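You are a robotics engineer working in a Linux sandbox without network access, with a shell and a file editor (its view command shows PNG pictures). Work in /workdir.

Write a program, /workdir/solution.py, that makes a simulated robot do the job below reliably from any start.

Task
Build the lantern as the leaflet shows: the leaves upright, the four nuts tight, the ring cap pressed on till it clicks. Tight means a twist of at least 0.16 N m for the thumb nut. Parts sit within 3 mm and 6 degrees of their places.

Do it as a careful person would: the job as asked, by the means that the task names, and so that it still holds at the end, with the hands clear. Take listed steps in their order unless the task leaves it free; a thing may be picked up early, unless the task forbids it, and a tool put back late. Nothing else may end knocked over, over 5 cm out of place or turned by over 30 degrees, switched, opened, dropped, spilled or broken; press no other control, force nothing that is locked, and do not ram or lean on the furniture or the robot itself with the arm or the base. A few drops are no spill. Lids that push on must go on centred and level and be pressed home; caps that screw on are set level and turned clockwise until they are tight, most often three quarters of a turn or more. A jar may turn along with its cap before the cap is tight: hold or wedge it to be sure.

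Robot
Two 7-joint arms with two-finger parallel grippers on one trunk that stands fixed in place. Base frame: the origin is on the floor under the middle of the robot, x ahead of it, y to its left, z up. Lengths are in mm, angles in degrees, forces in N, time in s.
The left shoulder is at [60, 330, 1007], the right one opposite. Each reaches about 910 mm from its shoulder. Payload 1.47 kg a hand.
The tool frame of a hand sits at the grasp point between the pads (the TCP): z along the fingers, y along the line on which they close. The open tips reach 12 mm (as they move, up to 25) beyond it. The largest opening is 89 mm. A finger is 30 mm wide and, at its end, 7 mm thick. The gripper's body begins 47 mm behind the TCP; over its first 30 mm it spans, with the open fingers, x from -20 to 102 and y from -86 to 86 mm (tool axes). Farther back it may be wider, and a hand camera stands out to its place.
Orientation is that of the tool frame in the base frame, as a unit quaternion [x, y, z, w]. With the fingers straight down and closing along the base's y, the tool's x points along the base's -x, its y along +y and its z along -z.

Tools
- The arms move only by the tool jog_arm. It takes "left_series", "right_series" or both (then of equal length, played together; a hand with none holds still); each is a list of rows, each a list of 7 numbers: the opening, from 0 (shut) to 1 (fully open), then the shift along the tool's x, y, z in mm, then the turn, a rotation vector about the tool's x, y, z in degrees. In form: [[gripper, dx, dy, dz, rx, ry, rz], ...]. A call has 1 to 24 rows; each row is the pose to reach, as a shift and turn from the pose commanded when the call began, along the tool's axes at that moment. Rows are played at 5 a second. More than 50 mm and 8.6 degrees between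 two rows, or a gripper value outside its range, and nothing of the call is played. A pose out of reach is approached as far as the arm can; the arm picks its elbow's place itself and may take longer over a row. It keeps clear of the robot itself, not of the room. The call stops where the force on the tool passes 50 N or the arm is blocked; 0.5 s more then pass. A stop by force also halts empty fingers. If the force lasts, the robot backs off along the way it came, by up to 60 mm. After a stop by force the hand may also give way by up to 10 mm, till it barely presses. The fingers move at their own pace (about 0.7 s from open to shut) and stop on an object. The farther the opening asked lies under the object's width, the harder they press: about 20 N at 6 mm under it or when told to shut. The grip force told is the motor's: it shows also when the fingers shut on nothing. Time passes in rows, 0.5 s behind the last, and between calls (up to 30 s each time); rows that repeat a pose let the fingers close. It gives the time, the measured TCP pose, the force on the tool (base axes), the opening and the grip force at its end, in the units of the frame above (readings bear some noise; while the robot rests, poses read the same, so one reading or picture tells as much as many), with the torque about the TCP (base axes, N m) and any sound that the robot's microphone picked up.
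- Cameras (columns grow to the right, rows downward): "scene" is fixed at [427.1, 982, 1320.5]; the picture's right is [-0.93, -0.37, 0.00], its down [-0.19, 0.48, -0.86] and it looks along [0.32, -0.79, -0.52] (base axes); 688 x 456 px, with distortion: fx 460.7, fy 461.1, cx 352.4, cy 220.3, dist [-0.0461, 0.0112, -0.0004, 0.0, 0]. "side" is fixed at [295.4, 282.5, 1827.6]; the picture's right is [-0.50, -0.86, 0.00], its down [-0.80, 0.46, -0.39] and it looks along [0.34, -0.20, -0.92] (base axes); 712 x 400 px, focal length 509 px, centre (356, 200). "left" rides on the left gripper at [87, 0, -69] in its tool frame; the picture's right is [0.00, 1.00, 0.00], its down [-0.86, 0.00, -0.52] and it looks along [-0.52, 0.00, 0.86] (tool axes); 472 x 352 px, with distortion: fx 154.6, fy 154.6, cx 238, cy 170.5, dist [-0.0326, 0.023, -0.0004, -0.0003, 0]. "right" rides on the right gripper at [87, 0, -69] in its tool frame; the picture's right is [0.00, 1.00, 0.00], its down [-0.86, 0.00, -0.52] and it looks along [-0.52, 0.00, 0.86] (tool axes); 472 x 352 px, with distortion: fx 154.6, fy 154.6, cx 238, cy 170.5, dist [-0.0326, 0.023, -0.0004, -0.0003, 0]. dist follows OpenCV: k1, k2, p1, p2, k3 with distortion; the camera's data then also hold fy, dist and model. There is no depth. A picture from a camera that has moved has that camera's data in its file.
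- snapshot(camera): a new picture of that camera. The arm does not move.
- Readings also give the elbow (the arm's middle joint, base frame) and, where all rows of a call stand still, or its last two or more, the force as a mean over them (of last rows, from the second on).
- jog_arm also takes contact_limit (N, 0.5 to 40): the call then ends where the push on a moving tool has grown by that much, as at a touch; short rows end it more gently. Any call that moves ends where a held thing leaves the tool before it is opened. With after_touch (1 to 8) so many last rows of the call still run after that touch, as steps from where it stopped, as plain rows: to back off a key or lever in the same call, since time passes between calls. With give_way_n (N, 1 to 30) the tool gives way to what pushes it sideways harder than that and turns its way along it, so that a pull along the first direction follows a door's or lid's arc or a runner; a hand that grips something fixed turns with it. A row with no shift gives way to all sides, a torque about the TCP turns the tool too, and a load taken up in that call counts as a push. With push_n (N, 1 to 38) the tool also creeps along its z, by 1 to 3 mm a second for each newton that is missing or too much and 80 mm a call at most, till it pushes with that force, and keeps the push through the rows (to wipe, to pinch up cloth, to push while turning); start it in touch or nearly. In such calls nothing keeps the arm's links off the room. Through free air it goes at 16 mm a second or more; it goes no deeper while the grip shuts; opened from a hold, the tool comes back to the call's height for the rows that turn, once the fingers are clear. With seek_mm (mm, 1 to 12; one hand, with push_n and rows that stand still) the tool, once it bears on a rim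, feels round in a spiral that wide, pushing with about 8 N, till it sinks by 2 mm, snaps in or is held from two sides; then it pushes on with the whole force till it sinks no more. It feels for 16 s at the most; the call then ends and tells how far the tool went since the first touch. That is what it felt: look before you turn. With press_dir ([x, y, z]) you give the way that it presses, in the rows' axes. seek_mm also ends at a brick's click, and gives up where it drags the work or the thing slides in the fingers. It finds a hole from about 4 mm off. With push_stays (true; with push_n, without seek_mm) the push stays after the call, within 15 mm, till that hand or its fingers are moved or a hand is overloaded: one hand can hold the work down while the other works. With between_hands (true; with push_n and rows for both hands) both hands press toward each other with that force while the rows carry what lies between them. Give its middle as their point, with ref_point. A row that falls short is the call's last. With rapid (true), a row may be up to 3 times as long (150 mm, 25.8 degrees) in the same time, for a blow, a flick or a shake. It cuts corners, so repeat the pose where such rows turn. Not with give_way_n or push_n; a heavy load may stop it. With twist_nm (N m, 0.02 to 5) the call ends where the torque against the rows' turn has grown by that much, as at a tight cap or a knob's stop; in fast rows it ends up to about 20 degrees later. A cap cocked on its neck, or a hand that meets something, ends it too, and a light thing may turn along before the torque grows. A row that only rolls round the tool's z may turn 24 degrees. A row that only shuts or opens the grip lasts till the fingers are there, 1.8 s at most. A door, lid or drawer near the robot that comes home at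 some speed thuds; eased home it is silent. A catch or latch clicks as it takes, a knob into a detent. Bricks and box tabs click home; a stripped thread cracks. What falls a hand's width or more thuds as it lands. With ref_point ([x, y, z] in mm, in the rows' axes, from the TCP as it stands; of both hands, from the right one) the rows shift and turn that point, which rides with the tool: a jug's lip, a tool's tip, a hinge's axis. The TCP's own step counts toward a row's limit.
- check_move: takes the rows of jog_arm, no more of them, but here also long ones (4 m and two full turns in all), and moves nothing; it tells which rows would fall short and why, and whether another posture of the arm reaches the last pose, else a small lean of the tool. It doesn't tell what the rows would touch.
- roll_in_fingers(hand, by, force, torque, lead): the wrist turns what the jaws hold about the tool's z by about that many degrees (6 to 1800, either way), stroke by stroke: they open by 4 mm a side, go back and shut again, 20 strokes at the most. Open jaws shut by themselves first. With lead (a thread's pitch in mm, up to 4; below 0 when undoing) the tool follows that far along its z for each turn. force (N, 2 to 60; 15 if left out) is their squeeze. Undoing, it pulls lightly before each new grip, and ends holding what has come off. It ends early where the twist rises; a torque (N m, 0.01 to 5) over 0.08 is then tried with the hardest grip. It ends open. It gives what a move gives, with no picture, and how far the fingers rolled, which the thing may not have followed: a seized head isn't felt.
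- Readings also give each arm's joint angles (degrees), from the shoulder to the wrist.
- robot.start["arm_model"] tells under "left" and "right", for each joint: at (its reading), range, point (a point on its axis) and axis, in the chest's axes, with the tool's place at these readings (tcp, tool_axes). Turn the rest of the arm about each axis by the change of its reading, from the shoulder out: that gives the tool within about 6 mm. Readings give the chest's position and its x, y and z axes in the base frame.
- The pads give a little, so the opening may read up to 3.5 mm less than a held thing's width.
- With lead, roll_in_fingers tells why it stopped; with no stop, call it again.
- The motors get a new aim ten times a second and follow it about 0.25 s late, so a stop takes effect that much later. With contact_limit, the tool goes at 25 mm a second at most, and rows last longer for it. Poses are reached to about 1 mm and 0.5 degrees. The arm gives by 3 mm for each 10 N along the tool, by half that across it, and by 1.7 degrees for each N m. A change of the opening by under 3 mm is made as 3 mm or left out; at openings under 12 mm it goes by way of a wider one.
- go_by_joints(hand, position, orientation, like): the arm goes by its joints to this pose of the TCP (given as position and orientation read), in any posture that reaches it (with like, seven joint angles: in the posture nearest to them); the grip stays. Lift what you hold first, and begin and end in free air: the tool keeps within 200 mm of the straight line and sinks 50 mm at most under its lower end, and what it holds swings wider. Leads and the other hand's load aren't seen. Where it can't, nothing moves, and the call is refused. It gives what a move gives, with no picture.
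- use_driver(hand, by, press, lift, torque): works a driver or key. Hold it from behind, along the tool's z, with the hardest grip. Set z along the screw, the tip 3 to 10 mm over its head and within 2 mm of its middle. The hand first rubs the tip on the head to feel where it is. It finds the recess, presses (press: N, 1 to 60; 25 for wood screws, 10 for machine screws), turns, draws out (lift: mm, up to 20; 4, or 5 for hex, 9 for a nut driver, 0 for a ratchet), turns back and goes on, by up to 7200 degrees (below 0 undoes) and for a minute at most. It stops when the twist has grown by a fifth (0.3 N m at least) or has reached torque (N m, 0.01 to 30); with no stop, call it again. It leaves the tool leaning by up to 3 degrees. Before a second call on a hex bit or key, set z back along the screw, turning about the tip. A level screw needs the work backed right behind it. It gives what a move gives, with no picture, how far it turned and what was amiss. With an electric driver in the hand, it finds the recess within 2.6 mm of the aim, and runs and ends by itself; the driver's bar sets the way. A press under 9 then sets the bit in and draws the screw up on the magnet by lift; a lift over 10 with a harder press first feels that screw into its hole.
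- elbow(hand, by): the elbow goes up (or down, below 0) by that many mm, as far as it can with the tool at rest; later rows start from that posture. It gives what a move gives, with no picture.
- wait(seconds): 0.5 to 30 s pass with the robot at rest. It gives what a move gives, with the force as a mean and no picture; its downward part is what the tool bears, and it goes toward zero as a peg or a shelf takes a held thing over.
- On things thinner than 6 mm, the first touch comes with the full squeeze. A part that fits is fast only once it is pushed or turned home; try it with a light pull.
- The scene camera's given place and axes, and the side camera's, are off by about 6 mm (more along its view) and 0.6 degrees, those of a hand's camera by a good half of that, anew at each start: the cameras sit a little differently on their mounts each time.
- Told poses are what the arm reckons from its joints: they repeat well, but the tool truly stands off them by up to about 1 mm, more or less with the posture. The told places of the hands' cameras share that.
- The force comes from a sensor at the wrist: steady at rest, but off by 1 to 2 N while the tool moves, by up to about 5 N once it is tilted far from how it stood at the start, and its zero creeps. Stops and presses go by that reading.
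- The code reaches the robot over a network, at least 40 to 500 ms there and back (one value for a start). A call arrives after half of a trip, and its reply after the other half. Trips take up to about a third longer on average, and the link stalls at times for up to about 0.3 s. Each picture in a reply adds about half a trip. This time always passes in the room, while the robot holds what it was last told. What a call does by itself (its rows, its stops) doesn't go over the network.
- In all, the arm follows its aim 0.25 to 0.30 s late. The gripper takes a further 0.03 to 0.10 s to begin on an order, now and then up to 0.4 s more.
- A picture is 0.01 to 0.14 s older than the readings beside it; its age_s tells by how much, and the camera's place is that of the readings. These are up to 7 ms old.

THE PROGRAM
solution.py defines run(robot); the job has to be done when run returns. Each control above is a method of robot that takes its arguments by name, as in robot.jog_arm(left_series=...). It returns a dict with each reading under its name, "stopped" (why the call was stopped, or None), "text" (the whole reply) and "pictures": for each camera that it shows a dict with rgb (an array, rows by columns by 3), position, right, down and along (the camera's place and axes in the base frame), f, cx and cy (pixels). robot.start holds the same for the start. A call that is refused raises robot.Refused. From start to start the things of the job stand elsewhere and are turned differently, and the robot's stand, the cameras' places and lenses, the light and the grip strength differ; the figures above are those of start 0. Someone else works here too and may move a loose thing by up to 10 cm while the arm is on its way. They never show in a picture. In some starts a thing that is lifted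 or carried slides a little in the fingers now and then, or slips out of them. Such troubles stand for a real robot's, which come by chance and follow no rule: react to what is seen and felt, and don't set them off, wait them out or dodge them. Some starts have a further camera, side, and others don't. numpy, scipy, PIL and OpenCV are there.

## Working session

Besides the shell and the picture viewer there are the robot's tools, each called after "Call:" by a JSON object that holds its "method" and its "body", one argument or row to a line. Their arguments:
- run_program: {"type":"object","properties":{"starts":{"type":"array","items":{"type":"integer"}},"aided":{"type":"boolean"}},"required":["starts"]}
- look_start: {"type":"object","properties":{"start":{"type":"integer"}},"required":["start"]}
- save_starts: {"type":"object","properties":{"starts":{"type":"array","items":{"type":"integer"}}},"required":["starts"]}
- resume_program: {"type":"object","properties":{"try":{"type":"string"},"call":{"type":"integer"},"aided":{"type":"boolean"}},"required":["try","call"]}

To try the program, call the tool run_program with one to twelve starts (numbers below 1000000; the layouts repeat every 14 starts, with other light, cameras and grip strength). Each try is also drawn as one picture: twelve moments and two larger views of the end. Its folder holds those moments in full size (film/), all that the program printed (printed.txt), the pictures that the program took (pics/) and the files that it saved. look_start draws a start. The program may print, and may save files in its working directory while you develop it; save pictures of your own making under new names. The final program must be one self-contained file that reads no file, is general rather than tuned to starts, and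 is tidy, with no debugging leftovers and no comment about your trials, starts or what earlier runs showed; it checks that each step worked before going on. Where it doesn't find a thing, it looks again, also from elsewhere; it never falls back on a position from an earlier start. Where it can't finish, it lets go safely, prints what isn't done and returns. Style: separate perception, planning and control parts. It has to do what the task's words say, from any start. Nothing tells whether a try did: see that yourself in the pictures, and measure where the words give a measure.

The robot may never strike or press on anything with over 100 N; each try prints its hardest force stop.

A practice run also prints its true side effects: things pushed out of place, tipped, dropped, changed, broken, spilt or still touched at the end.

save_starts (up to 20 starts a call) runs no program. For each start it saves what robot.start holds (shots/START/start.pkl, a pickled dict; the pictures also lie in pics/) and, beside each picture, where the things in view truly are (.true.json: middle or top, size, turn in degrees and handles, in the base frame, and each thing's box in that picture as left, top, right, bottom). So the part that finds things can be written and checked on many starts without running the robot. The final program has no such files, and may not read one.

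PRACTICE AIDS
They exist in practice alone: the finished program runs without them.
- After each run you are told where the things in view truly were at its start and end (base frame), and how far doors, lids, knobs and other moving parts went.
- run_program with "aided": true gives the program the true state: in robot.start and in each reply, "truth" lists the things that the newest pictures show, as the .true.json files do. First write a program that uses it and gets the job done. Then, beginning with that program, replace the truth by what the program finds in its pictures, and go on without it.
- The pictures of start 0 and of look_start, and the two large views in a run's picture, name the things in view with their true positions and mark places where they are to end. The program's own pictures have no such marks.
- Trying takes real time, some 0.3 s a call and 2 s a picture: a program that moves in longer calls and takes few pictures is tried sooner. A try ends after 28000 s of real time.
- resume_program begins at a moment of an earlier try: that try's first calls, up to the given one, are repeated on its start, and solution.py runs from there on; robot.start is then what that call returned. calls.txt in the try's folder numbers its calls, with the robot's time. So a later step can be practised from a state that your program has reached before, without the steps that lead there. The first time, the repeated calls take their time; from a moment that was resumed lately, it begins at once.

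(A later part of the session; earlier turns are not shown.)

```bash
cd /workdir && cat src/00_head.py src/10_kit.py src/20_see.py
```

```text
"""Builds the leaf lantern with two arms.

Parts of this file: frames, the kit's shapes, perception, planning, control, the job.
Lengths are in mm, angles in degrees, forces in N. A pose is a 4 x 4 matrix.
"""
import itertools

import cv2
import numpy as np
from scipy import ndimage
from scipy.optimize import linear_sum_assignment
from scipy.spatial import KDTree
from scipy.spatial.transform import Rotation

# ======================================================================================
# Frames
# ======================================================================================

UP = np.array([0.0, 0.0, 1.0])


def pose(position=(0, 0, 0), rotation=None):
    T = np.eye(4)
    T[:3, 3] = position
    if rotation is not None:
        T[:3, :3] = rotation
    return T


def turn(vector):
    """Rotation matrix of a rotation vector."""
    return cv2.Rodrigues(np.radians(np.asarray(vector, float)))[0]


def turn_vector(R):
    return Rotation.from_matrix(R[:3, :3]).as_rotvec(degrees=True)


def upright(x, y, z, yaw=0.0):
    return pose((x, y, z), turn((0, 0, yaw)))


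def inverse(T):
    return pose(-T[:3, :3].T @ T[:3, 3], T[:3, :3].T)


def apply(T, points):
    return np.asarray(points, float) @ T[:3, :3].T + T[:3, 3]


def shifted(T, shift):
    """T moved by a shift that is given in the frame that T is told in."""
    return pose(T[:3, 3] + np.asarray(shift, float), T[:3, :3])


def raised(T, height):
    return shifted(T, (0, 0, height))


def yaw_of(T):
    return float(np.degrees(np.arctan2(T[1, 0], T[0, 0])))


def lean_of(T):
    return float(np.degrees(np.arccos(np.clip(T[2, 2], -1, 1))))


def wrap(angle, period=360.0):
    return (angle + period / 2) % period - period / 2


def unit(v):
    return v / np.maximum(np.linalg.norm(v, axis=-1, keepdims=True), 1e-9)


def direction(heading):
    return np.array([np.cos(np.radians(heading)), np.sin(np.radians(heading)), 0.0])


def distance(A, B):
    return float(np.linalg.norm(A[:3, 3] - B[:3, 3]))


def angle_between(A, B):
    return float(np.degrees(np.arccos(np.clip(((A[:3, :3] * B[:3, :3]).sum() - 1) / 2, -1, 1))))


def tool_pose(position, heading, tilt=0.0):
    """Fingers down, the camera on the side of `heading`, the finger tips swung that way by `tilt`."""
    return pose(position, turn((0, 0, heading)) @ turn((0, -tilt, 0)) @ np.diag([1.0, -1.0, -1.0]))


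# ======================================================================================
# Shapes of the kit's parts and of the grippers
# ======================================================================================

TABLE = 740.0
BASE_THICK, ROOF_THICK, POCKET = 22.0, 10.0, 5.0
ROD_OFFSET, ROD_TOP = 58.0, 163.0
POST_HEIGHT, PANE_HEIGHT, NUT_HEIGHT = 125.0, 119.0, 15.0
RACK_THICK, RACK_FLOOR = 18.0, 6.0
CHIMNEY_TOP, STUD_TOP = 60.0, 68.0
THREAD_PITCH = 1.0
FULL_OPENING = 88.8
CORNERS = ((-1, -1), (1, -1), (1, 1), (-1, 1))
BOX_CORNERS = np.array(list(itertools.product((-1, 1), repeat=3)))


def line_samples(a, b, pitch, outward):
    """Rows of (point, tangent, outward direction) along a straight edge."""
    length = np.linalg.norm(b - a)
    n = int(np.clip(round(length / pitch), 2, 24))
    s = ((np.arange(n) + 1) / (n + 1))[:, None]
    return np.hstack([a + s * (b - a), np.tile((b - a) / length, (n, 1)), np.tile(outward, (n, 1))])


def circle_samples(centre, radius, pitch):
    n = int(np.clip(round(2 * np.pi * radius / pitch), 12, 40))
    t = np.arange(n) * 2 * np.pi / n
    radial = np.stack([np.cos(t), np.sin(t), 0 * t], 1)
    return np.hstack([centre + radius * radial, np.cross(UP, radial), radial])


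class Box:
    """A solid; `material` is what it looks like, None if its outline isn't to be used."""

    def __init__(self, centre, half, material=None):
        self.centre, self.half, self.material = np.array(centre, float), np.array(half, float), material

    def moved(self, T):
        return Box(apply(T, self.centre), np.abs(T[:3, :3]) @ self.half, self.material)

    def hull(self, grow=0.0):
        return self.centre + (self.half + grow) * BOX_CORNERS

    def skin(self, pitch):
        axes = [np.linspace(-h, h, int(2 * h / pitch) + 2) for h in self.half]
        points = np.stack(np.meshgrid(*axes), -1).reshape(-1, 3)
        return self.centre + points[(np.abs(points) > self.half - 1e-6).any(1)]

    def gap(self, points):
        d = np.abs(points - self.centre) - self.half
        return np.linalg.norm(np.maximum(d, 0), axis=1) + np.minimum(d.max(1), 0)

    def hides(self, points, eye, grow):
        half = np.maximum(self.half + grow, 0.05)
        start, step = points - self.centre, eye - points
        step = np.where(np.abs(step) < 1e-9, 1e-9, step)
        a, b = (-half - start) / step, (half - start) / step
        return np.maximum(np.minimum(a, b).max(1), 0) < np.minimum(np.maximum(a, b).min(1), 1)

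    def outline(self, eye, pitch):
        sight, edges = eye - self.centre, []
        for k, (si, sj) in itertools.product(range(3), CORNERS):
            i, j = (k + 1) % 3, (k + 2) % 3
            if self.half[k] > 3 and (si * sight[i] > self.half[i]) != (sj * sight[j] > self.half[j]):
                outward = si * np.eye(3)[i] + sj * np.eye(3)[j]
                middle, along = self.centre + outward * self.half, np.eye(3)[k] * self.half
                edges.append(line_samples(middle - along, middle + along, pitch, outward))
        return edges


class Cone:
    """An upright solid of radius r0 at the height z0 and r1 at z1."""

    def __init__(self, z0, r0, z1, r1, material=None, x=0.0, y=0.0, rims=(True, True)):
        self.z0, self.r0, self.z1, self.r1, self.material, self.rims = z0, r0, z1, r1, material, rims
        self.axis, self.slope = np.array([x, y, 0.0]), (r1 - r0) / (z1 - z0)

    def moved(self, T):
        x, y, z = apply(T, self.axis)
        return Cone(self.z0 + z, self.r0, self.z1 + z, self.r1, self.material, x, y, self.rims)

    def hull(self, grow=0.0):
        return np.vstack([circle_samples(self.axis + z * UP, r + grow, 1e3)[:, :3]
                          for z, r in ((self.z0 - grow, self.r0), (self.z1 + grow, self.r1))])

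    def skin(self, pitch):
        heights = np.linspace(self.z0, self.z1, int((self.z1 - self.z0) / pitch) + 2)
        rings = [(z, self.r0 + self.slope * (z - self.z0)) for z in heights] + [(self.z1, self.r1 / 2)]
        return np.vstack([circle_samples(self.axis + z * UP, r, pitch)[::1 if r > 4 else 3, :3] for z, r in rings])

    def gap(self, points):
        p = points - self.axis
        z = np.clip(p[:, 2], self.z0, self.z1)
        d = np.stack([(np.hypot(p[:, 0], p[:, 1]) - self.r0 - self.slope * (z - self.z0)) / np.hypot(1, self.slope),
                      np.maximum(self.z0 - p[:, 2], p[:, 2] - self.z1)], 1)
        return np.linalg.norm(np.maximum(d, 0), axis=1) + np.minimum(d.max(1), 0)

    def hides(self, points, eye, grow):
        start, step = points - self.axis, eye - points
        dz = np.where(np.abs(step[:, 2]) < 1e-9, 1e-9, step[:, 2])
        a, b = (self.z0 - grow - start[:, 2]) / dz, (self.z1 + grow - start[:, 2]) / dz
        enter, leave = np.maximum(np.minimum(a, b), 0), np.minimum(np.maximum(a, b), 1)
        r, dr = self.r0 + grow + self.slope * (start[:, 2] - self.z0), self.slope * dz
        A = (step[:, :2] ** 2).sum(1) - dr ** 2
        B = (start[:, :2] * step[:, :2]).sum(1) - r * dr
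        C = (start[:, :2] ** 2).sum(1) - r ** 2
        nearest = np.clip(-B / np.maximum(A, 1e-9), enter, leave)
        return (enter < leave) & (np.min([A * t * t + 2 * B * t + C for t in (enter, nearest, leave)], 0) < 0)

    def outline(self, eye, pitch):
        sight, edges = eye - self.axis, []
        radius = self.r0 + self.slope * (sight[2] - self.z0)
        ends = ((self.z0, self.r0, sight[2] < self.z0), (self.z1, self.r1, sight[2] > self.z1))
        for z, r, face_seen in itertools.compress(ends, self.rims):
            rim = circle_samples(self.axis + z * UP, r, pitch)
            edges.append(rim[(rim[:, 6:] @ sight > radius) != face_seen])
        aside = np.hypot(sight[0], sight[1])
        if aside > abs(radius) and self.z1 - self.z0 > 6:
            for sign in (-1, 1):
                radial = direction(np.degrees(np.arctan2(sight[1], sight[0]) + sign * np.arccos(radius / aside)))
                edges.append(line_samples(self.axis + self.r0 * radial + self.z0 * UP,
                                          self.axis + self.r1 * radial + self.z1 * UP, pitch, radial))
        return edges


class Hoop(Box):
    """A ring of wire that stands upright and fills this box."""

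    def moved(self, T):
        box = super().moved(T)
        return Hoop(box.centre, box.half, self.material)

    def hides(self, points, eye, grow):
        return np.zeros(len(points), bool)

    def outline(self, eye, pitch):
        wire, level = self.half.min(), np.eye(3)[self.half[:2].argmax()]
        angles = np.radians(np.arange(-50, 231, 20))[:, None]
        middle = self.centre + (self.half[2] - wire) * (np.cos(angles) * level + np.sin(angles) * UP)
        tangent = np.cos(angles) * UP - np.sin(angles) * level
        aside = unit(np.cross(tangent, eye - middle))
        return [np.hstack([middle + sign * wire * aside, tangent, sign * aside]) for sign in (-1, 1)]


class Shape:
    """Solids and dark holes (x, y, z, radius) in a frame at the middle of the part's foot."""

    def __init__(self, solids, holes=(), count=1, symmetry=0):
        self.solids, self.holes, self.count, self.symmetry = solids, holes, count, symmetry
        self.hull = np.vstack([solid.hull() for solid in solids])
        self.skin = np.vstack([solid.skin(8.0) for solid in solids])
        self.height = self.hull[:, 2].max()
        self.radius = np.hypot(self.hull[:, 0], self.hull[:, 1]).max()

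    def joined(self, other, seat):
        """This shape with another one mounted on it, at right angles."""
        return Shape(self.solids + [solid.moved(seat) for solid in other.solids], symmetry=self.symmetry)

    def outline(self, eye, pitch):
        """Pairs of (material, samples) for the edges that may show from `eye`."""
        edges = [(s.material, e) for s in self.solids if s.material for e in s.outline(eye, pitch)]
        return edges + [("hole", circle_samples(np.array([x, y, z]), r, pitch))
                        for x, y, z, r in self.holes if eye[2] - z > 0.3 * np.hypot(eye[0] - x, eye[1] - y)]


SHAPES = {
    "base": Shape([Box((0, 0, 10.8), (76.8, 76.8, 10.8), "wood")]
                  + [Cone(24, 2.6, ROD_TOP, 2.6, "steel", a * ROD_OFFSET, b * ROD_OFFSET, (False, False))
                     for a, b in CORNERS], symmetry=90),
    "roof": Shape([Box((0, 0, 4.8), (76.8, 76.8, 4.8), "wood"), Cone(10, 43, 32, 18, "copper", rims=(True, False)),
                   Cone(32, 18, CHIMNEY_TOP, 18, "metal", rims=(False, True)),
                   Cone(CHIMNEY_TOP, 8, STUD_TOP, 8, "metal", rims=(False, True))],
                  [(a * ROD_OFFSET, b * ROD_OFFSET, ROOF_THICK, 3.4) for a, b in CORNERS], symmetry=90),
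    "post": Shape([Box((0, 0, 62.4), (11.7, 11.7, 62.4), "wood")], [(0, 0, POST_HEIGHT, 3.6)], 4, 360),
    "pane": Shape([Box((0, 0, 59.5), (49.3, 1.5, 59.4), "film")], count=4, symmetry=180),
    "dish": Shape([Cone(0, 26.8, 20, 26.8, "brass")]),
    "candle": Shape([Cone(0, 20.6, 70, 20.6, "wax"), Cone(70, 1, 77, 1)]),
    "nut": Shape([Cone(0, 7.5, 4.5, 7.5), Cone(4.5, 11.4, NUT_HEIGHT, 11.4, "brass")], [(0, 0, NUT_HEIGHT, 2.85)], 4),
    "cap": Shape([Cone(0, 24.9, 8.7, 24.9, "copper"), Cone(8.7, 24.9, 24, 6),
                  Hoop((0, 0, 39.5), (15.5, 1.5, 15.5), "brass")], symmetry=180),
    "post rack": Shape([Box((0, 0, 9), (33, 33, 9))]),
    "pane rack": Shape([Box((0, 0, 9), (64, 34, 9))]),
}

# Where each part belongs, in the base's frame, in the leaflet's order.
POST_FOOT = BASE_THICK - POCKET
ROOF_FOOT = POST_FOOT + POST_HEIGHT
SEATS = {
    "dish": [upright(0, 0, POST_FOOT)],
    "candle": [upright(0, 0, POST_FOOT + 4)],
    "post": [upright(0, 0, POST_FOOT, yaw) @ upright(-ROD_OFFSET, -ROD_OFFSET, 0) for yaw in range(0, 360, 90)],
    "pane": [upright(0, 0, BASE_THICK, yaw) @ upright(0, ROD_OFFSET, 0) for yaw in range(0, 360, 90)],
    "roof": [upright(0, 0, ROOF_FOOT)],
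    "nut": [upright(a * ROD_OFFSET, b * ROD_OFFSET, ROOF_FOOT + ROOF_THICK) for a, b in CORNERS],
    "cap": [upright(0, 0, ROOF_FOOT + CHIMNEY_TOP)],
}

HAND_CAMERA = Box((70, 0, -82), (33, 45, 34))


def tip_reach(opening):
    """How far the finger tips stand beyond the TCP; they swing on 55 mm links."""
    return np.sqrt(55.0 ** 2 - (35.5 - (FULL_OPENING - opening) / 2) ** 2) - 30.0


def gripper_solids(opening):
    """Body, knuckles and fingers in the tool frame."""
    tip, half = tip_reach(opening), opening / 2
    solids = [Box((0, 0, -61), (29, 50, 14)), Box((0, 0, -160), (39, 52, 85))]
    for side in (-1, 1):
        solids += [Box((0, side * (half + 4), tip - 19), (15, 4, 19)),
                   Box((0, side * (half + 13), tip - 42), (14, 13, 12)),
                   Box((0, side * (half + 22), tip - 62), (15, 20, 14))]
    return solids


class Part:
    """A thing of the job. While `hand` names a hand, `pose` is told in that hand's tool frame."""

    def __init__(self, kind, where):
        self.kind, self.shape, self.pose, self.hand = kind, SHAPES[kind], where, None

    def pose_in(self, tools):
        return tools[self.hand] @ self.pose if self.hand else self.pose

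    def own_axes(self):
        """The frame in which the part's freedom is told, in its own. For a held part this lies at the TCP,
        with z along the part and y along the line on which the fingers close."""
        if not self.hand:
            return np.eye(4)
        tool = inverse(self.pose)
        x = unit(np.cross(tool[:3, 1], UP))
        return pose(tool[:3, 3], np.array([x, np.cross(UP, x), UP]).T)

    @property
    def xy(self):
        return self.pose[:2, 3]


# ======================================================================================
# Perception: pictures, and fitting shapes to their edges
# ======================================================================================

def ramp(values, low, high):
    return np.clip((values - low) / (high - low), 0, 1)


def structure_tensor(image):
    smooth = cv2.GaussianBlur(image, (0, 0), 0.8)
    dx, dy = (cv2.Sobel(smooth, -1, *order, scale=0.125) for order in ((1, 0), (0, 1)))
    return np.dstack([(dx * dx).sum(2), (dx * dy).sum(2), (dy * dy).sum(2)])


class Camera:
    """What is learnt about one camera: how it sits off its told place, and the table's colour in it."""

    def __init__(self, name):
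        self.name, self.offset, self.table_tint = name, np.eye(4), None


def told_pose(picture):
    u, _, v = np.linalg.svd(np.array([picture["right"], picture["down"], picture["along"]]).T)
    return pose(picture["position"], u @ v)


class View:
    """One picture, with the poses and openings of both hands at its time."""

    def __init__(self, camera, picture, tools, openings):
        self.camera, self.tools, self.openings = camera, tools, openings
        self.told, self.nudge = told_pose(picture), np.eye(4)
        self.focal = np.array([picture["f"], picture.get("fy", picture["f"])])
        self.centre = np.array([picture["cx"], picture["cy"]]) - 0.5
        self.lens = np.asarray(picture.get("dist", np.zeros(5)), float)
        self.image = cv2.GaussianBlur(picture["rgb"].astype(np.float32), (0, 0), 0.5)
        self.size = np.array(self.image.shape[1::-1])
        self.maps = {}

    @property
    def pose(self):
        return self.told @ self.camera.offset @ self.nudge

    def pixels(self, local):
        """Pixels of points that are given in the camera's frame."""
        flat = np.clip(local[:, :2] / np.maximum(local[:, 2:], 1e-3), -2.2, 2.2)
        x, y = flat[:, 0], flat[:, 1]
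        k1, k2, p1, p2, k3 = self.lens
        rr = x * x + y * y
        r2 = np.minimum(rr, 1.3 * ((self.size / 2 / self.focal) ** 2).sum())
        gain = 1 + r2 * (k1 + r2 * (k2 + r2 * k3))
        bent = np.stack([x * gain + 2 * p1 * x * y + p2 * (rr + 2 * x * x),
                         y * gain + 2 * p2 * x * y + p1 * (rr + 2 * y * y)], 1)
        return bent * self.focal + self.centre

    def project(self, points, border=2):
        """Pixels of points of the room, and which of them lie in the picture."""
        local = apply(inverse(self.pose), points)
        pixels = self.pixels(local)
        return pixels, (local[:, 2] > 10) & ((pixels >= border) & (pixels <= self.size - 1 - border)).all(1)

    def obstacles(self, parts, clear=("film",)):
        """Triples of (owner, pose, solid) for the grippers and for the parts, but for what can be seen through."""
        found = [(None, self.tools[side], solid) for side in self.tools for solid in gripper_solids(self.openings[side])]
        found += [(None, self.tools[side], HAND_CAMERA) for side in self.tools if side != self.camera.name]
        for part in parts:
            where = part.pose_in(self.tools)
            found += [(part, where, solid) for solid in part.shape.solids if solid.material not in clear]
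        return found

    def sees(self, points, obstacles, owner=None):
        """Which points lie in the picture with nothing in front of them."""
        seen, eye = self.project(points, 4)[1], self.pose[:3, 3]
        frame = None
        for part, where, solid in obstacles:
            if where is not frame:
                frame, back = where, inverse(where)
                local, local_eye = apply(back, points), apply(back, eye)
            seen &= ~solid.hides(local, local_eye, -0.5 if part is owner and part else 1.5)
        return seen

    def uncovered(self, parts, grow=3.0):
        """Mask of the pixels that show neither a gripper nor one of the parts."""
        mask, back = np.ones(self.image.shape[:2], np.uint8), inverse(self.pose)
        for _, where, solid in self.obstacles(parts, clear=()):
            local = apply(back @ where, solid.hull(grow))
            if local[:, 2].max() > 20:
                local[:, 2] = np.maximum(local[:, 2], 5)
                cv2.fillConvexPoly(mask, cv2.convexHull(np.round(self.pixels(local)).astype(np.int32)), 0)
        return mask.astype(np.float32)

    def read(self, picture, pixels):
        """Values of a picture or map at pixels, given in an array of any shape."""
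        flat = np.asarray(pixels, np.float32).reshape(-1, 2)
        padded = np.zeros((-(-max(len(flat), 1) // 256) * 256, 2), np.float32)
        padded[:len(flat)] = flat
        values = cv2.remap(picture, padded.reshape(-1, 256, 2), None, cv2.INTER_LINEAR, borderMode=cv2.BORDER_REPLICATE)
        return values.reshape(len(padded), -1)[:len(flat)].reshape(pixels.shape[:-1] + picture.shape[2:])

    def tints(self):
        """Redness, yellowness and lightness of each pixel, as logarithms."""
        r, g, b = np.log(cv2.GaussianBlur(self.image, (0, 0), 0.6) + 6).transpose(2, 0, 1)
        return np.dstack([r - g, g - b, g])

    def map(self, name):
        """How much each pixel looks like a material (0 to 1); colours are taken against the table's."""
        if not self.maps:
            tints = self.tints()
            like_table = np.abs(tints[..., :2] - self.camera.table_tint[:2]).sum(2) < 0.05
            like_table &= tints[..., 2] > self.camera.table_tint[2] - 0.7
            table = np.median(tints[like_table], 0) if like_table.sum() > 500 else self.camera.table_tint
            red, yellow, light = (tints - table).astype(np.float32).transpose(2, 0, 1)
            lit = ramp(light, -1.9, -1.5)
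            leaf = ramp(red - yellow, 0.2, 0.32) * ramp(red, 0.35, 0.45)
            self.maps = {
                "light": light,
                "table": ramp(np.abs(red) + np.abs(yellow) - 0.15 * np.minimum(-light, 0.5).clip(0), 0.09, 0.05)
                * ramp(light, -0.9, -0.6),
                "paper": ramp(yellow, -0.06, -0.11) * ramp(red, -0.14, -0.09) * ramp(light, -0.6, -0.35),
                "wood": ramp(red, 0.11, 0.18) * ramp(red, 0.44, 0.36) * ramp(yellow, 0.36, 0.25)
                * ramp(light, -0.2, -0.45) * lit,
                "brass": np.maximum(ramp(yellow - 0.9 * red, 0.08, 0.22) * lit,
                                    ramp(light, 0.15, 0.3) * ramp(yellow - red, 0.03, 0.1)),
                "copper": ramp(red, 0.28, 0.38) * ramp(yellow, 0.12, 0.24) * ramp(yellow - red, 0.2, 0.08),
                "amber": np.maximum(ramp(yellow, 0.17, 0.3) * ramp(red, 0.12, 0.19), leaf),
                "leaf": leaf,
                "hole": ramp(light, -0.5, -1.6),
                "tensor": structure_tensor(self.image),
            }
        return self.maps.get(name)


def learn_table_tint(camera, views):
    """The table's colour in this camera: the commonest one where the table top is expected."""
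    spots = np.array([(x, y, TABLE) for x in range(520, 920, 10) for y in range(-400, 560, 10)], float)
    tints = []
    for view in views:
        pixels, inside = view.project(spots)
        inside &= view.read(view.uncovered([]), pixels) > 0.9
        tints.append(view.read(view.tints(), pixels[inside]))
    tints = np.vstack(tints)
    tints = tints[tints[:, 2] > np.percentile(tints[:, 2], 30)]
    tint = np.median(tints, 0)
    for width in (0.15, 0.08, 0.05):
        tint = np.median(tints[np.abs(tints[:, :2] - tint[:2]).sum(1) < width], 0)
    camera.table_tint = tint


class Edges:
    """Where the outline of a part is expected in a view, and how far from there the picture's edges lie."""

    def __init__(self, view, part, obstacles, reach):
        where, back = part.pose_in(view.tools), inverse(view.pose)
        eye = apply(inverse(where), view.pose[:3, 3])
        groups = part.shape.outline(eye, 2.5 * np.linalg.norm(eye) / view.focal[0])
        samples = np.vstack([edge for _, edge in groups] or [np.zeros((0, 9))])
        materials = np.repeat([material for material, _ in groups], [len(edge) for _, edge in groups])
        seen = view.sees(apply(where, samples[:, :3]), obstacles, part)
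        samples, materials = samples[seen], materials[seen]
        self.view, self.part, self.count, self.materials = view, part, len(samples), materials
        self.points = apply(where, samples[:, :3])
        self.local = apply(back, self.points)
        self.pixels = view.pixels(self.local)
        image_of = lambda vectors: view.pixels(self.local + vectors @ (back @ where)[:3, :3].T) - self.pixels
        along = unit(image_of(samples[:, 3:6]))
        across = along[:, ::-1] * (1, -1)
        self.across = across * np.where((across * image_of(samples[:, 6:])).sum(1) < 0, -1, 1)[:, None]
        self.miss, self.weight = self.search(along, reach) if self.count else (np.zeros(0), np.zeros(0))

    def search(self, along, reach):
        view, steps = self.view, np.arange(-reach - 2, reach + 2.01, 0.5)
        line = self.pixels[:, None] + self.across[:, None] * steps[None, :, None]
        profile = np.mean([view.read(view.image, line + k * along[:, None]) for k in (-1, 0, 1)], 0)
        contrast = np.linalg.norm(profile[:, 4:] - profile[:, :-4], axis=2)
        steps, line = steps[2:-2], line[:, 2:-2]
        fits = np.ones_like(contrast)
        for material in set(self.materials):
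            chosen = self.materials == material
            if view.map(material) is not None:
                inner, outer = (view.read(view.map(material), line[chosen] + k * self.across[chosen, None]) for k in (-2, 2))
                fits[chosen] = 0.25 + 0.75 * ramp(inner - outer, 0.0, 0.5)
        peaks = np.zeros_like(contrast)
        peaks[:, 1:-1] = (contrast[:, 1:-1] >= contrast[:, :-2]) & (contrast[:, 1:-1] > contrast[:, 2:])
        merit = peaks * np.sqrt(contrast) * fits * np.exp(-0.5 * (steps / (reach + 0.5)) ** 2)
        rows, best = np.arange(self.count), np.clip(merit.argmax(1), 1, len(steps) - 2)
        before, peak, after = (contrast[rows, best + k] for k in (-1, 0, 1))
        miss = steps[best] + np.clip(0.25 * (before - after) / np.minimum(before - 2 * peak + after, -1e-6), -0.25, 0.25)
        full = np.where(self.materials == "wax", 22.0, 45.0)
        weight = ramp(peak / full, 0.2, 1.0) * fits[rows, best] * (merit.max(1) > 0)
        return miss, weight * np.where(self.materials == "steel", 0.4, 1.0)

    def slopes(self):
        """Change of each sample's place across its edge for each mm that it moves in the camera's frame."""
        return np.stack([((self.view.pixels(self.local + 0.01 * axis) - self.pixels) * self.across).sum(1) * 100
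                         for axis in np.eye(3)], 1)


def twist_rows(points, slopes):
    """Derivatives by a shift (mm) and by a turn (degrees) about the origin."""
    return np.hstack([slopes, np.radians(np.cross(points, slopes))])


RIGID = (0, 0, 0, 0, 0, 0)
ON_TABLE = (15, 15, 0, 0, 0, 15)
ARM_SLACK = (0.35, 0.35, 0.35, 0.05, 0.05, 0.05)
MOUNT_SLACK = (4, 4, 4, 0.4, 0.4, 0.4)


def fit(views, freedom, scenery=(), reaches=(6, 3, 1.5, 1.5), slack=None, calibrate=False):
    """Move parts till their outlines lie on the edges in the views.

    `freedom` gives for each part how far it may be off: three shifts and three turns along its own axes.
    `slack` gives the same for the views that may move; with `calibrate` the cameras' seats are fitted too. `scenery` may hide the parts.
    """
    unknowns = dict(freedom)
    unknowns.update(slack or {})
    unknowns.update({view.camera: MOUNT_SLACK for view in views if calibrate})
    column = {thing: slice(6 * i, 6 * i + 6) for i, thing in enumerate(unknowns)}
    stiffness = np.maximum(np.concatenate([np.asarray(s, float) for s in unknowns.values()]), 1e-4) ** -2
    moved, everything = np.zeros(len(stiffness)), list(dict.fromkeys([*freedom, *scenery]))
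    for reach in reaches:
        blocks = []
        for view in views:
            obstacles = view.obstacles(everything)
            for part in freedom:
                edges = Edges(view, part, obstacles, reach)
                if edges.count < 3:
                    continue
                slopes = edges.slopes()
                frame = part.pose_in(view.tools) @ part.own_axes()
                rows = {part: twist_rows(apply(inverse(frame), edges.points), slopes @ view.pose[:3, :3].T @ frame[:3, :3])}
                rows.update({thing: -twist_rows(edges.local, slopes) for thing in (view, view.camera) if thing in column})
                columns = np.concatenate([np.arange(len(moved))[column[thing]] for thing in rows])
                blocks.append((columns, np.hstack(list(rows.values())), edges.miss, edges.weight))
        step = np.zeros(len(moved))
        for scale in (reach, reach / 2, reach / 3, reach / 3):
            normal, pull = np.diag(stiffness), -stiffness * moved
            for columns, J, miss, weight in blocks:
                w = 1.5 * weight / (1 + ((miss - J @ step[columns]) / scale) ** 2) ** 2
                normal[np.ix_(columns, columns)] += J.T @ (J * w[:, None])
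                pull[columns] += J.T @ (w * miss)
            step = np.linalg.solve(normal, pull)
        moved += step
        for thing in unknowns:
            change = pose(step[column[thing]][:3], turn(step[column[thing]][3:]))
            if isinstance(thing, Part):
                thing.pose = thing.pose @ thing.own_axes() @ change @ inverse(thing.own_axes())
            elif isinstance(thing, View):
                thing.nudge = thing.nudge @ change
            else:
                thing.offset = thing.offset @ change


def support(views, part, scenery=()):
    """The share of the part's visible outline that the pictures bear out."""
    found = count = 0
    for view in views:
        edges = Edges(view, part, view.obstacles(dict.fromkeys([part, *scenery])), 2.5)
        used = edges.materials != "steel"
        found += (ramp(edges.weight, 0.1, 0.4) * ramp(np.abs(edges.miss), 1.3, 0.7))[used].sum()
        count += used.sum()
    return found / max(count, 12)
```

```bash
cd /workdir && cat src/30_find.py src/35_scene.py
```

```text
# ======================================================================================
# Perception: finding the parts and the free table top
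# ======================================================================================

WHOLE_TABLE = ((420, 1020), (-720, 860))


class Overhead:
    """What the views agree on in level slices of the room, on a grid seen from above."""

    def __init__(self, views, known, window=WHOLE_TABLE, cell=3.0):
        self.views, self.cell, self.layers, self.slices = views, cell, {}, {}
        self.masks = [view.uncovered(known) for view in views]
        self.x, self.y = np.meshgrid(*(np.arange(low, high, cell) for low, high in window), indexing="ij")

    def slice(self, height):
        """For each view: the cells that it shows, their pixels and the points themselves."""
        if height not in self.slices:
            points = np.stack([self.x.ravel(), self.y.ravel(), np.full(self.x.size, TABLE + height)], 1)
            self.slices[height] = []
            for view, mask in zip(self.views, self.masks):
                near = np.flatnonzero(np.linalg.norm(points - view.pose[:3, 3], axis=1) < 3.6 * view.focal[0])
                pixels, inside = view.project(points[near])
                inside &= view.read(mask, pixels) > 0.5
                self.slices[height].append((view, near[inside], pixels[inside].astype(np.float32), points[near[inside]]))
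        return self.slices[height]

    def layer(self, feature, height, along=None):
        """Mean over the views of a material's map, or of the strength of edges that run `along`."""
        key = (feature, height, along)
        if key not in self.layers:
            total, count = np.zeros((2, self.x.size), np.float32)
            for view, cells, pixels, points in self.slice(height):
                count[cells] += 1
                if along is None:
                    total[cells] += view.read(view.map(feature), pixels)
                    continue
                u, v = unit(view.project(points + along)[0] - pixels).T
                xx, xy, yy = view.read(view.map("tensor"), pixels).T
                lengthwise = np.maximum(xx * u * u + 2 * xy * u * v + yy * v * v, 0)
                crosswise = np.maximum(xx + yy - lengthwise, 0)
                total[cells] += ramp(np.sqrt(crosswise) - np.sqrt(lengthwise), 1.0, 6.0 if feature == "faint edge" else 12.0)
            self.layers[key] = (total / (count + 0.5)).reshape(self.x.shape)
        return self.layers[key]

    def match(self, probes, rest):
        """Score of a part at each cell, if it stands as the pose `rest` does at the origin."""
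        score = np.zeros(self.x.shape, np.float32)
        for feature, weight, samples in probes:
            points = apply(rest, samples[:, :3])
            for point, tangent in zip(points, samples[:, 3:6] @ rest[:3, :3].T):
                along = None
                if feature.endswith("edge"):
                    heading = round(np.degrees(np.arctan2(tangent[1], tangent[0])) / 15) * 15 % 180
                    along = tuple(UP if abs(tangent[2]) > 0.7 else direction(heading))
                shift = np.float32([[1, 0, -point[1] / self.cell], [0, 1, -point[0] / self.cell]])
                layer = self.layer(feature, round(point[2] / 2) * 2, along)
                score += weight / len(points) * cv2.warpAffine(layer, shift, layer.shape[::-1])
        return score

    def candidates(self, probes, rests, count, spacing):
        """The best places, as pairs of (score, pose)."""
        scores = np.array([self.match(probes, rest) for rest in rests])
        best, which, found = scores.max(0), scores.argmax(0), []
        for _ in range(count):
            i = np.unravel_index(best.argmax(), best.shape)
            found.append((float(best[i]), shifted(rests[which[i]], (self.x[i], self.y[i], TABLE))))
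            best[np.hypot(self.x - self.x[i], self.y - self.y[i]) < spacing] = -9
        return found


def ring(radius, z):
    return circle_samples(z * UP, radius, 1e3)


def square(half, z, pitch=40):
    corners = [np.array([a * half, b * half, z], float) for a, b in CORNERS]
    return np.vstack([line_samples(corners[k - 1], corners[k], pitch, UP) for k in range(4)])


def stroke(a, b, pitch):
    return line_samples(np.array(a, float), np.array(b, float), pitch, UP)


def plate_probes(z):
    return [("wood", 0.3, square(64, z)), ("wood", 0.3, square(73, z)),
            ("wood", -0.3, square(81, z)), ("wood", -0.3, square(90, z))]


# For each kind: what should (weight above 0) and should not show at points of its frame.
PROBES = {
    "base": plate_probes(22) + [("wood", 0.4, ring(20, 22))],
    "roof": plate_probes(10) + [("copper", 0.4, ring(28, 22))],
    "post": [("hole", 1.0, ring(1, 124)), ("hole", -1.0, ring(8, 124)), ("wood", 0.4, ring(8, 124)),
             ("edge", 0.4, square(12, 124, 8))],
    "pane": [("edge", 0.4, stroke((-49, 0, 118), (49, 0, 118), 10)),
             ("edge", 0.2, stroke((-49.5, 0, 34), (-49.5, 0, 114), 25)),
             ("edge", 0.2, stroke((49.5, 0, 34), (49.5, 0, 114), 25)),
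             ("leaf", 0.3, stroke((-24, 0, 54), (24, 0, 54), 10)), ("amber", 0.1, stroke((-49, 0, 94), (49, 0, 94), 14))],
    "dish": [("brass", 0.6, ring(23, 20)), ("brass", 0.4, ring(12, 10)), ("brass", -1.0, ring(37, 10))],
    "cap": [("copper", 1.0, ring(17, 10)), ("copper", -1.0, ring(35, 10))],
    "nut": [("brass", 1.0, ring(7, 14)), ("brass", -1.0, ring(20, 10))],
    "candle": [("faint edge", 0.8, ring(20.6, 70)), ("faint edge", -0.5, ring(12, 70)), ("table", 0.3, ring(12, 70)),
               ("light", 0.5, ring(15, 70)), ("table", -0.1, ring(30, 70))],
}
# For each kind: the least score and the least support with which it counts as found.
ENOUGH = {"base": (0.5, 0.5), "roof": (0.5, 0.5), "post": (0.5, 0.45), "pane": (0.35, 0.35),
          "dish": (0.35, 0.45), "cap": (0.35, 0.45), "nut": (0.3, 0.4), "candle": (0.3, 0.3)}
RACKED = ("post", "pane")
FREEDOM = {kind: ON_TABLE if SHAPES[kind].symmetry else (15, 15, 0, 0, 0, 0) for kind in PROBES}
FREEDOM.update(post=(15, 15, 0, 0.5, 0.5, 15), pane=(15, 15, 0, 1, 1, 15))
# The hand that is about to take a pane sees it edge-on.
SEEN_FROM_THE_GRIP = dict(FREEDOM, pane=(0, 3, 0, 1, 0, 2))


def rack_under(part):
    """The piece of its rack that a racked part stands in."""
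    return Part(part.kind + " rack", upright(*part.xy, TABLE, yaw_of(part.pose)))


def standing_poses(kind, height):
    yaws = {"base": range(0, 90, 4), "roof": range(0, 90, 4), "post": range(0, 90, 15), "pane": range(0, 180, 4)}
    return [upright(0, 0, height, yaw) for yaw in yaws.get(kind, [0])]


def around(xy, reach):
    return tuple((centre - reach, centre + reach) for centre in xy)


def overlap(a, b):
    """Whether two parts would stand in each other."""
    return any(solid.gap(apply(inverse(q.pose) @ p.pose, [s.hull().mean(0) for s in p.shape.solids])).min() < 8
               for p, q in ((a, b), (b, a)) for solid in q.shape.solids)


def find(views, kind, wanted, known, window=WHOLE_TABLE, height=0.0, rough=False):
    """Up to `wanted` parts of a kind that stand at `height` among what the known parts leave unexplained,
    the surest first. With `rough`, the cameras' seats are not yet known."""
    least_score, least_support = ENOUGH[kind]
    overhead = Overhead(views, known, window, 2.0 if kind == "post" else 3.0)
    found = []
    for score, where in overhead.candidates(PROBES[kind], standing_poses(kind, height), wanted + 3, 25):
        part = Part(kind, where)
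        if score < least_score or any(overlap(part, other) for other in known):
            continue
        if not rough:
            scenery = known + ([rack_under(part)] if height else [])
            if kind == "cap":
                orient_cap(views, part, scenery)
            fit(views, {part: FREEDOM[kind]}, scenery, (3, 2, 1.5))
            backing = support(views, part, scenery)
            if backing < least_support:
                continue
            score += backing
        found.append((score, part))
    parts = []
    for _, part in sorted(found, key=lambda pair: -pair[0]):
        if len(parts) < wanted and not any(overlap(part, other) for other in parts):
            parts.append(part)
    return parts


def confirm(views, part, scenery, freedom=None, reaches=(3, 2, 1.5)):
    """Fit a part where it is expected. It keeps its old pose if the pictures don't bear the new one out."""
    expected = part.pose
    fit(views, {part: freedom or FREEDOM[part.kind]}, scenery, reaches)
    backing = support(views, part, scenery)
    log('  confirm', part.kind, p6(part.pose), 'moved', part.pose[:3, 3] - expected[:3, 3], 'sup %.2f' % backing)  # dev
    if backing < ENOUGH[part.kind][1]:
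        part.pose = expected
    return backing >= ENOUGH[part.kind][1]


def groove_evidence(views, post, scenery):
    """For the four faces of a post: how much darker their middle is than their sides, and how well that is seen."""
    darkness, weight = np.zeros(4), np.zeros(4)
    heights, offsets = np.linspace(25, 115, 10), np.array([-8, -6.5, -1.5, 0, 1.5, 6.5, 8])
    for view in views:
        where, obstacles = post.pose_in(view.tools), view.obstacles(dict.fromkeys([post, *scenery]))
        eye = apply(inverse(where), view.pose[:3, 3])
        for face in range(4):
            normal = direction(90 * face)
            local = 12 * normal + heights[:, None, None] * UP + offsets[None, :, None] * np.cross(UP, normal)
            points = apply(where, local.reshape(-1, 3))
            pixels = view.project(points)[0].reshape(len(heights), -1, 2)
            lengthwise = unit(np.gradient(pixels[:, 3], axis=0))
            span = np.abs(((pixels[:, -1] - pixels[:, 0]) * lengthwise[:, ::-1] * (1, -1)).sum(1))
            rows = view.sees(points, obstacles, post).reshape(len(heights), -1).all(1) & (span > 4)
            if eye @ normal > 20 and rows.any():
                light = view.read(view.map("light"), pixels[rows])
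                dip = np.minimum(light[:, :2].max(1), light[:, 5:].max(1)) - light[:, 2:5].min(1)
                w = np.minimum(span[rows] - 3, 8) / 80
                darkness[face] += w @ np.clip(dip, 0, 0.4)
                weight[face] += w.sum()
    return darkness / np.maximum(weight, 1e-6), weight


def orient_post(views, post, scenery):
    """Turn the post's frame so that its grooves face +x and +y; gives the lead over the next best way."""
    darkness, weight = groove_evidence(views, post, scenery)
    grooved = np.clip((darkness - 0.11) / 0.08, -1, 1) * np.minimum(weight, 1)
    merit = grooved + np.roll(grooved, -1)
    post.pose = post.pose @ upright(0, 0, 0, 90 * merit.argmax())
    return merit.max() - np.sort(merit)[-2]


def orient_cap(views, cap, scenery):
    """Turn the cap's frame so that its ring stands as it does in the pictures."""
    trials = [Part("cap", cap.pose @ upright(0, 0, 0, yaw)) for yaw in range(0, 180, 6)]
    scenery = [part for part in scenery if part is not cap]
    cap.pose = max(trials, key=lambda trial: support(views, trial, scenery)).pose


class TableTop:
    """The table's edges, and how high the things stand that are no part of the job."""

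    def __init__(self, views, parts):
        overhead = Overhead(views, parts, cell=4.0)
        self.origin, self.cell, x, y = np.array([overhead.x[0, 0], overhead.y[0, 0]]), overhead.cell, overhead.x, overhead.y
        spots = np.array([part.xy for part in parts])
        across, along = (overhead.layer("faint edge", 0, tuple(direction(heading))) for heading in (90, 0))
        self.front = self.edge(across, x, y, spots[:, 0].min() - 10, spots[:, 1])
        self.right = self.edge(along, y, x, spots[:, 1].min() - 10, [self.front[0] + 20, self.front[0] + 400])
        self.left = self.edge(along, -y, x, -spots[:, 1].max() - 10, [self.front[0] + 20, self.front[0] + 400])
        paper = ndimage.binary_opening((overhead.layer("paper", 0) > 0.3) & (x > self.front[0] + 150)
                                       & (self.inside(np.stack([x, y], -1)) > 10), iterations=2)
        leaflet = np.zeros(x.shape, np.uint8)
        if paper.any():
            labels = ndimage.label(ndimage.binary_dilation(paper, iterations=4))[0]
            cells = np.argwhere(paper & (labels == np.bincount(labels[paper]).argmax()))
            cv2.fillConvexPoly(leaflet, cv2.convexHull(cells[:, ::-1].astype(np.int32)), 1)
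            leaflet = np.maximum.accumulate(leaflet, axis=0)
        leaflet[x > 1000] = 1
        self.leaflet = (ndimage.distance_transform_edt(1 - leaflet) - ndimage.distance_transform_edt(leaflet)) * self.cell

    def edge(self, strength, depth, run, limit, extent):
        """The line depth = offset + slope * run, short of `limit`, along which the edges are strongest."""
        cells = (run > np.min(extent)) & (run < np.max(extent)) & (depth < limit)
        best = (0.0, limit - 10, 0.0)
        for slope in np.linspace(-0.12, 0.12, 25):
            bins = np.round((limit + 150 - depth[cells] + slope * run[cells]) / self.cell).astype(int)
            votes = np.bincount(np.maximum(bins, 0), strength[cells], minlength=1)
            best = max(best, (votes.max(), limit + 150 - votes.argmax() * self.cell, slope))
        return best[1:]

    def inside(self, points):
        """How far points lie within the table's edges."""
        x, y = points[..., 0], points[..., 1]
        return np.min([depth - offset - slope * run for (offset, slope), depth, run in
                       ((self.front, x, y), (self.right, y, x), (self.left, -y, x))], 0)

    def leaflet_gap(self, points):
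        """How far points keep from the leaflet, which leans back from its foot."""
        cells = ((points[:, :2] - self.origin) / self.cell).T
        from_foot = ndimage.map_coordinates(self.leaflet, cells, order=1, mode="nearest")
        return 0.9 * from_foot + 0.4 * (points[:, 2] - TABLE)


# ======================================================================================
# Perception: the state of the job
# ======================================================================================

SEARCH_ORDER = ("roof", "post", "pane", "dish", "cap", "nut", "candle")
NEARLY_STILL = (2, 2, 0, 0, 0, 1)
OTHER_ARM = (0.8, 0.8, 0.8, 0.15, 0.15, 0.15)
LEAST_SLIDE = 4.5


def in_hand_freedom(kind, slid=False, swung=False):
    """How far a held part may be off. The hand that takes a pane can't see where along it the fingers are."""
    along = 4 if kind == "pane" or swung else 0.3 if slid else 1.2
    return along, 0.3, 3 if slid or swung else 0.15, 0.1, 5 if swung else 0.1, 3 if kind in ("roof", "cap") else 0.1


class Scene:
    """What is known to stand on the table: the lantern as far as it is built, the loose parts and the racks."""

    def __init__(self):
        self.lantern, self.table, self.loose, self.racks = None, None, [], []
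        self.open_seats = {kind: list(seats) for kind, seats in SEATS.items()}
        self.calibrated = False

    def things(self):
        return [thing for thing in (self.lantern, *self.loose, *self.racks) if thing]

    def supply(self, kind):
        return [part for part in self.loose if part.kind == kind]

    def lacking(self, kind):
        return len(self.open_seats[kind]) - len(self.supply(kind))

    def top(self):
        """The height of the highest thing that may stand on the table."""
        return TABLE + (self.lantern.shape.height if self.lantern else ROD_TOP)

    def add_to_lantern(self, part, seat):
        self.loose.remove(part)
        self.open_seats[part.kind] = [other for other in self.open_seats[part.kind] if distance(other, seat) > 1]
        self.lantern.shape = self.lantern.shape.joined(part.shape, seat)

    def update(self, views):
        """Bring all of this up to date with views of the whole table."""
        if not self.calibrated:
            self.calibrate(views)
        scenery = self.things()
        self.loose = [part for part in self.loose if confirm(views, part, scenery)]
        self.find_lantern(views)
        for kind in SEARCH_ORDER:
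            self.search(views, kind)
        parts = [thing for thing in self.things() if thing not in self.racks]
        if parts:
            fit(views, {part: FREEDOM[part.kind] for part in parts}, self.racks, (2, 1.5),
                {view: ARM_SLACK for view in views}, calibrate=not self.calibrated)
        if self.lantern and not self.calibrated:
            self.table, self.calibrated = TableTop(views, self.things()), True

    def calibrate(self, views):
        """A first fit of the cameras' seats, on the two big plates."""
        for camera in {view.camera for view in views}:
            camera.offset = np.eye(4)
            learn_table_tint(camera, [view for view in views if view.camera is camera])
        plates = []
        for kind in ("roof", "base"):
            plates += find(views, kind, 1, plates, rough=True)
        if plates:
            fit(views, {part: ON_TABLE for part in plates}, (), (8, 5, 3, 2), calibrate=True)
        self.lantern = next((part for part in plates if part.kind == "base"), None)
        self.loose, self.racks = [part for part in plates if part.kind == "roof"], []

    def find_lantern(self, views):
        """Tells whether the views show the lantern, where it was or elsewhere."""
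        others = self.loose + self.racks
        if self.lantern and confirm(views, self.lantern, others):
            return True
        plate, height = ("base", 0) if self.open_seats["roof"] else ("roof", ROOF_FOOT)
        trials = []
        for _, where in Overhead(views, others).candidates(PROBES[plate], standing_poses(plate, height), 2, 25):
            for yaw in range(0, 360, 90):
                trial = Part("base", raised(where, -height) @ upright(0, 0, 0, yaw))
                trial.shape = (self.lantern or trial).shape
                if confirm(views, trial, others):
                    turned = abs(wrap(yaw_of(trial.pose) - yaw_of((self.lantern or trial).pose)))
                    trials.append((support(views, trial, others) - turned / 3000, trial))
        if trials:
            found = max(trials, key=lambda pair: pair[0])[1]
            self.lantern = self.lantern or found
            self.lantern.pose = found.pose
        return bool(trials)

    def search(self, views, kind):
        """Look for the lacking parts of a kind; posts and panes first in their rack."""
        if kind in RACKED and self.lacking(kind):
            surest = find(views, kind, 1, self.things(), height=RACK_FLOOR)
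            if surest:
                found = find(views, kind, self.lacking(kind), self.things(), around(surest[0].xy, 190), RACK_FLOOR)
                self.loose += found
                self.racks += [rack_under(part) for part in found]
        if kind != "pane" and self.lacking(kind):
            self.loose += find(views, kind, self.lacking(kind), self.things())

    def gauge(self, own, watching, load, most_slide):
        """Fit a held part and the lantern together, in the view from the holding hand and in those from
        the other one. The part counts as held fast unless the pictures show that it has slid or swung.
        Gives the support of both."""
        views, start, scenery = [own] + watching, load.pose, self.things()
        slack = {view: OTHER_ARM for view in watching}
        before = self.lantern.pose  # dev
        fit(views, {self.lantern: NEARLY_STILL}, scenery, (5, 3, 1.5), slack)
        ways = [-start[:3, 2]] + ([UP] if start[2, 2] > -0.98 else [])
        guesses = [(0.0, start, in_hand_freedom(load.kind))]
        guesses += [(0.15, start, in_hand_freedom(load.kind, swung=True))] if load.kind in RACKED else []
        guesses += [(0.06, shifted(start, slide * way), in_hand_freedom(load.kind, slid=True))
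                    for way in ways for slide in np.arange(LEAST_SLIDE + 2, most_slide, 4)]
        trials = []
        for handicap, guess, freedom in guesses:
            load.pose = guess
            fit(views, {load: freedom}, scenery, (4, 2, 1.5))
            if guess is start or abs((load.pose - start)[:3, 3] @ start[:3, 2]) > LEAST_SLIDE:
                trials.append((support(views, load, scenery) - handicap, freedom, load.pose))
        best = int(np.argmax([trial[0] for trial in trials]))
        _, freedom, load.pose = trials[best]
        fit(views, {load: freedom, self.lantern: NEARLY_STILL}, scenery, (2, 1.5), slack)
        backing = [support(views, part, scenery) for part in (load, self.lantern)]
        self.trials = [trial[0] for trial in trials]  # dev
        log('  gauge', best, 'part', p6(inverse(load.own_axes()) @ inverse(start) @ load.pose @ load.own_axes()), 'base', p6(inverse(before) @ self.lantern.pose), 'sup', np.array(backing), np.array(self.trials))  # dev
        return backing

    def seen_on_seat(self, views, part, seat):
        """Whether the views show a part in its place on the lantern."""
        part.pose = self.lantern.pose @ seat
        scenery = self.things()
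        fit(views, {self.lantern: NEARLY_STILL}, scenery, (2, 1.5), {view: OTHER_ARM for view in views[1:]})
        part.pose = self.lantern.pose @ seat
        fit(views, {part: (0.5, 0.5, 0.5, 0.3, 0.3, 1)}, scenery, (3, 2, 1.5))
        log('  on_seat', p6(inverse(self.lantern.pose @ seat) @ part.pose), 'sup %.2f' % support(views, part, scenery))  # dev
        return support(views, part, scenery) > 0.2
```

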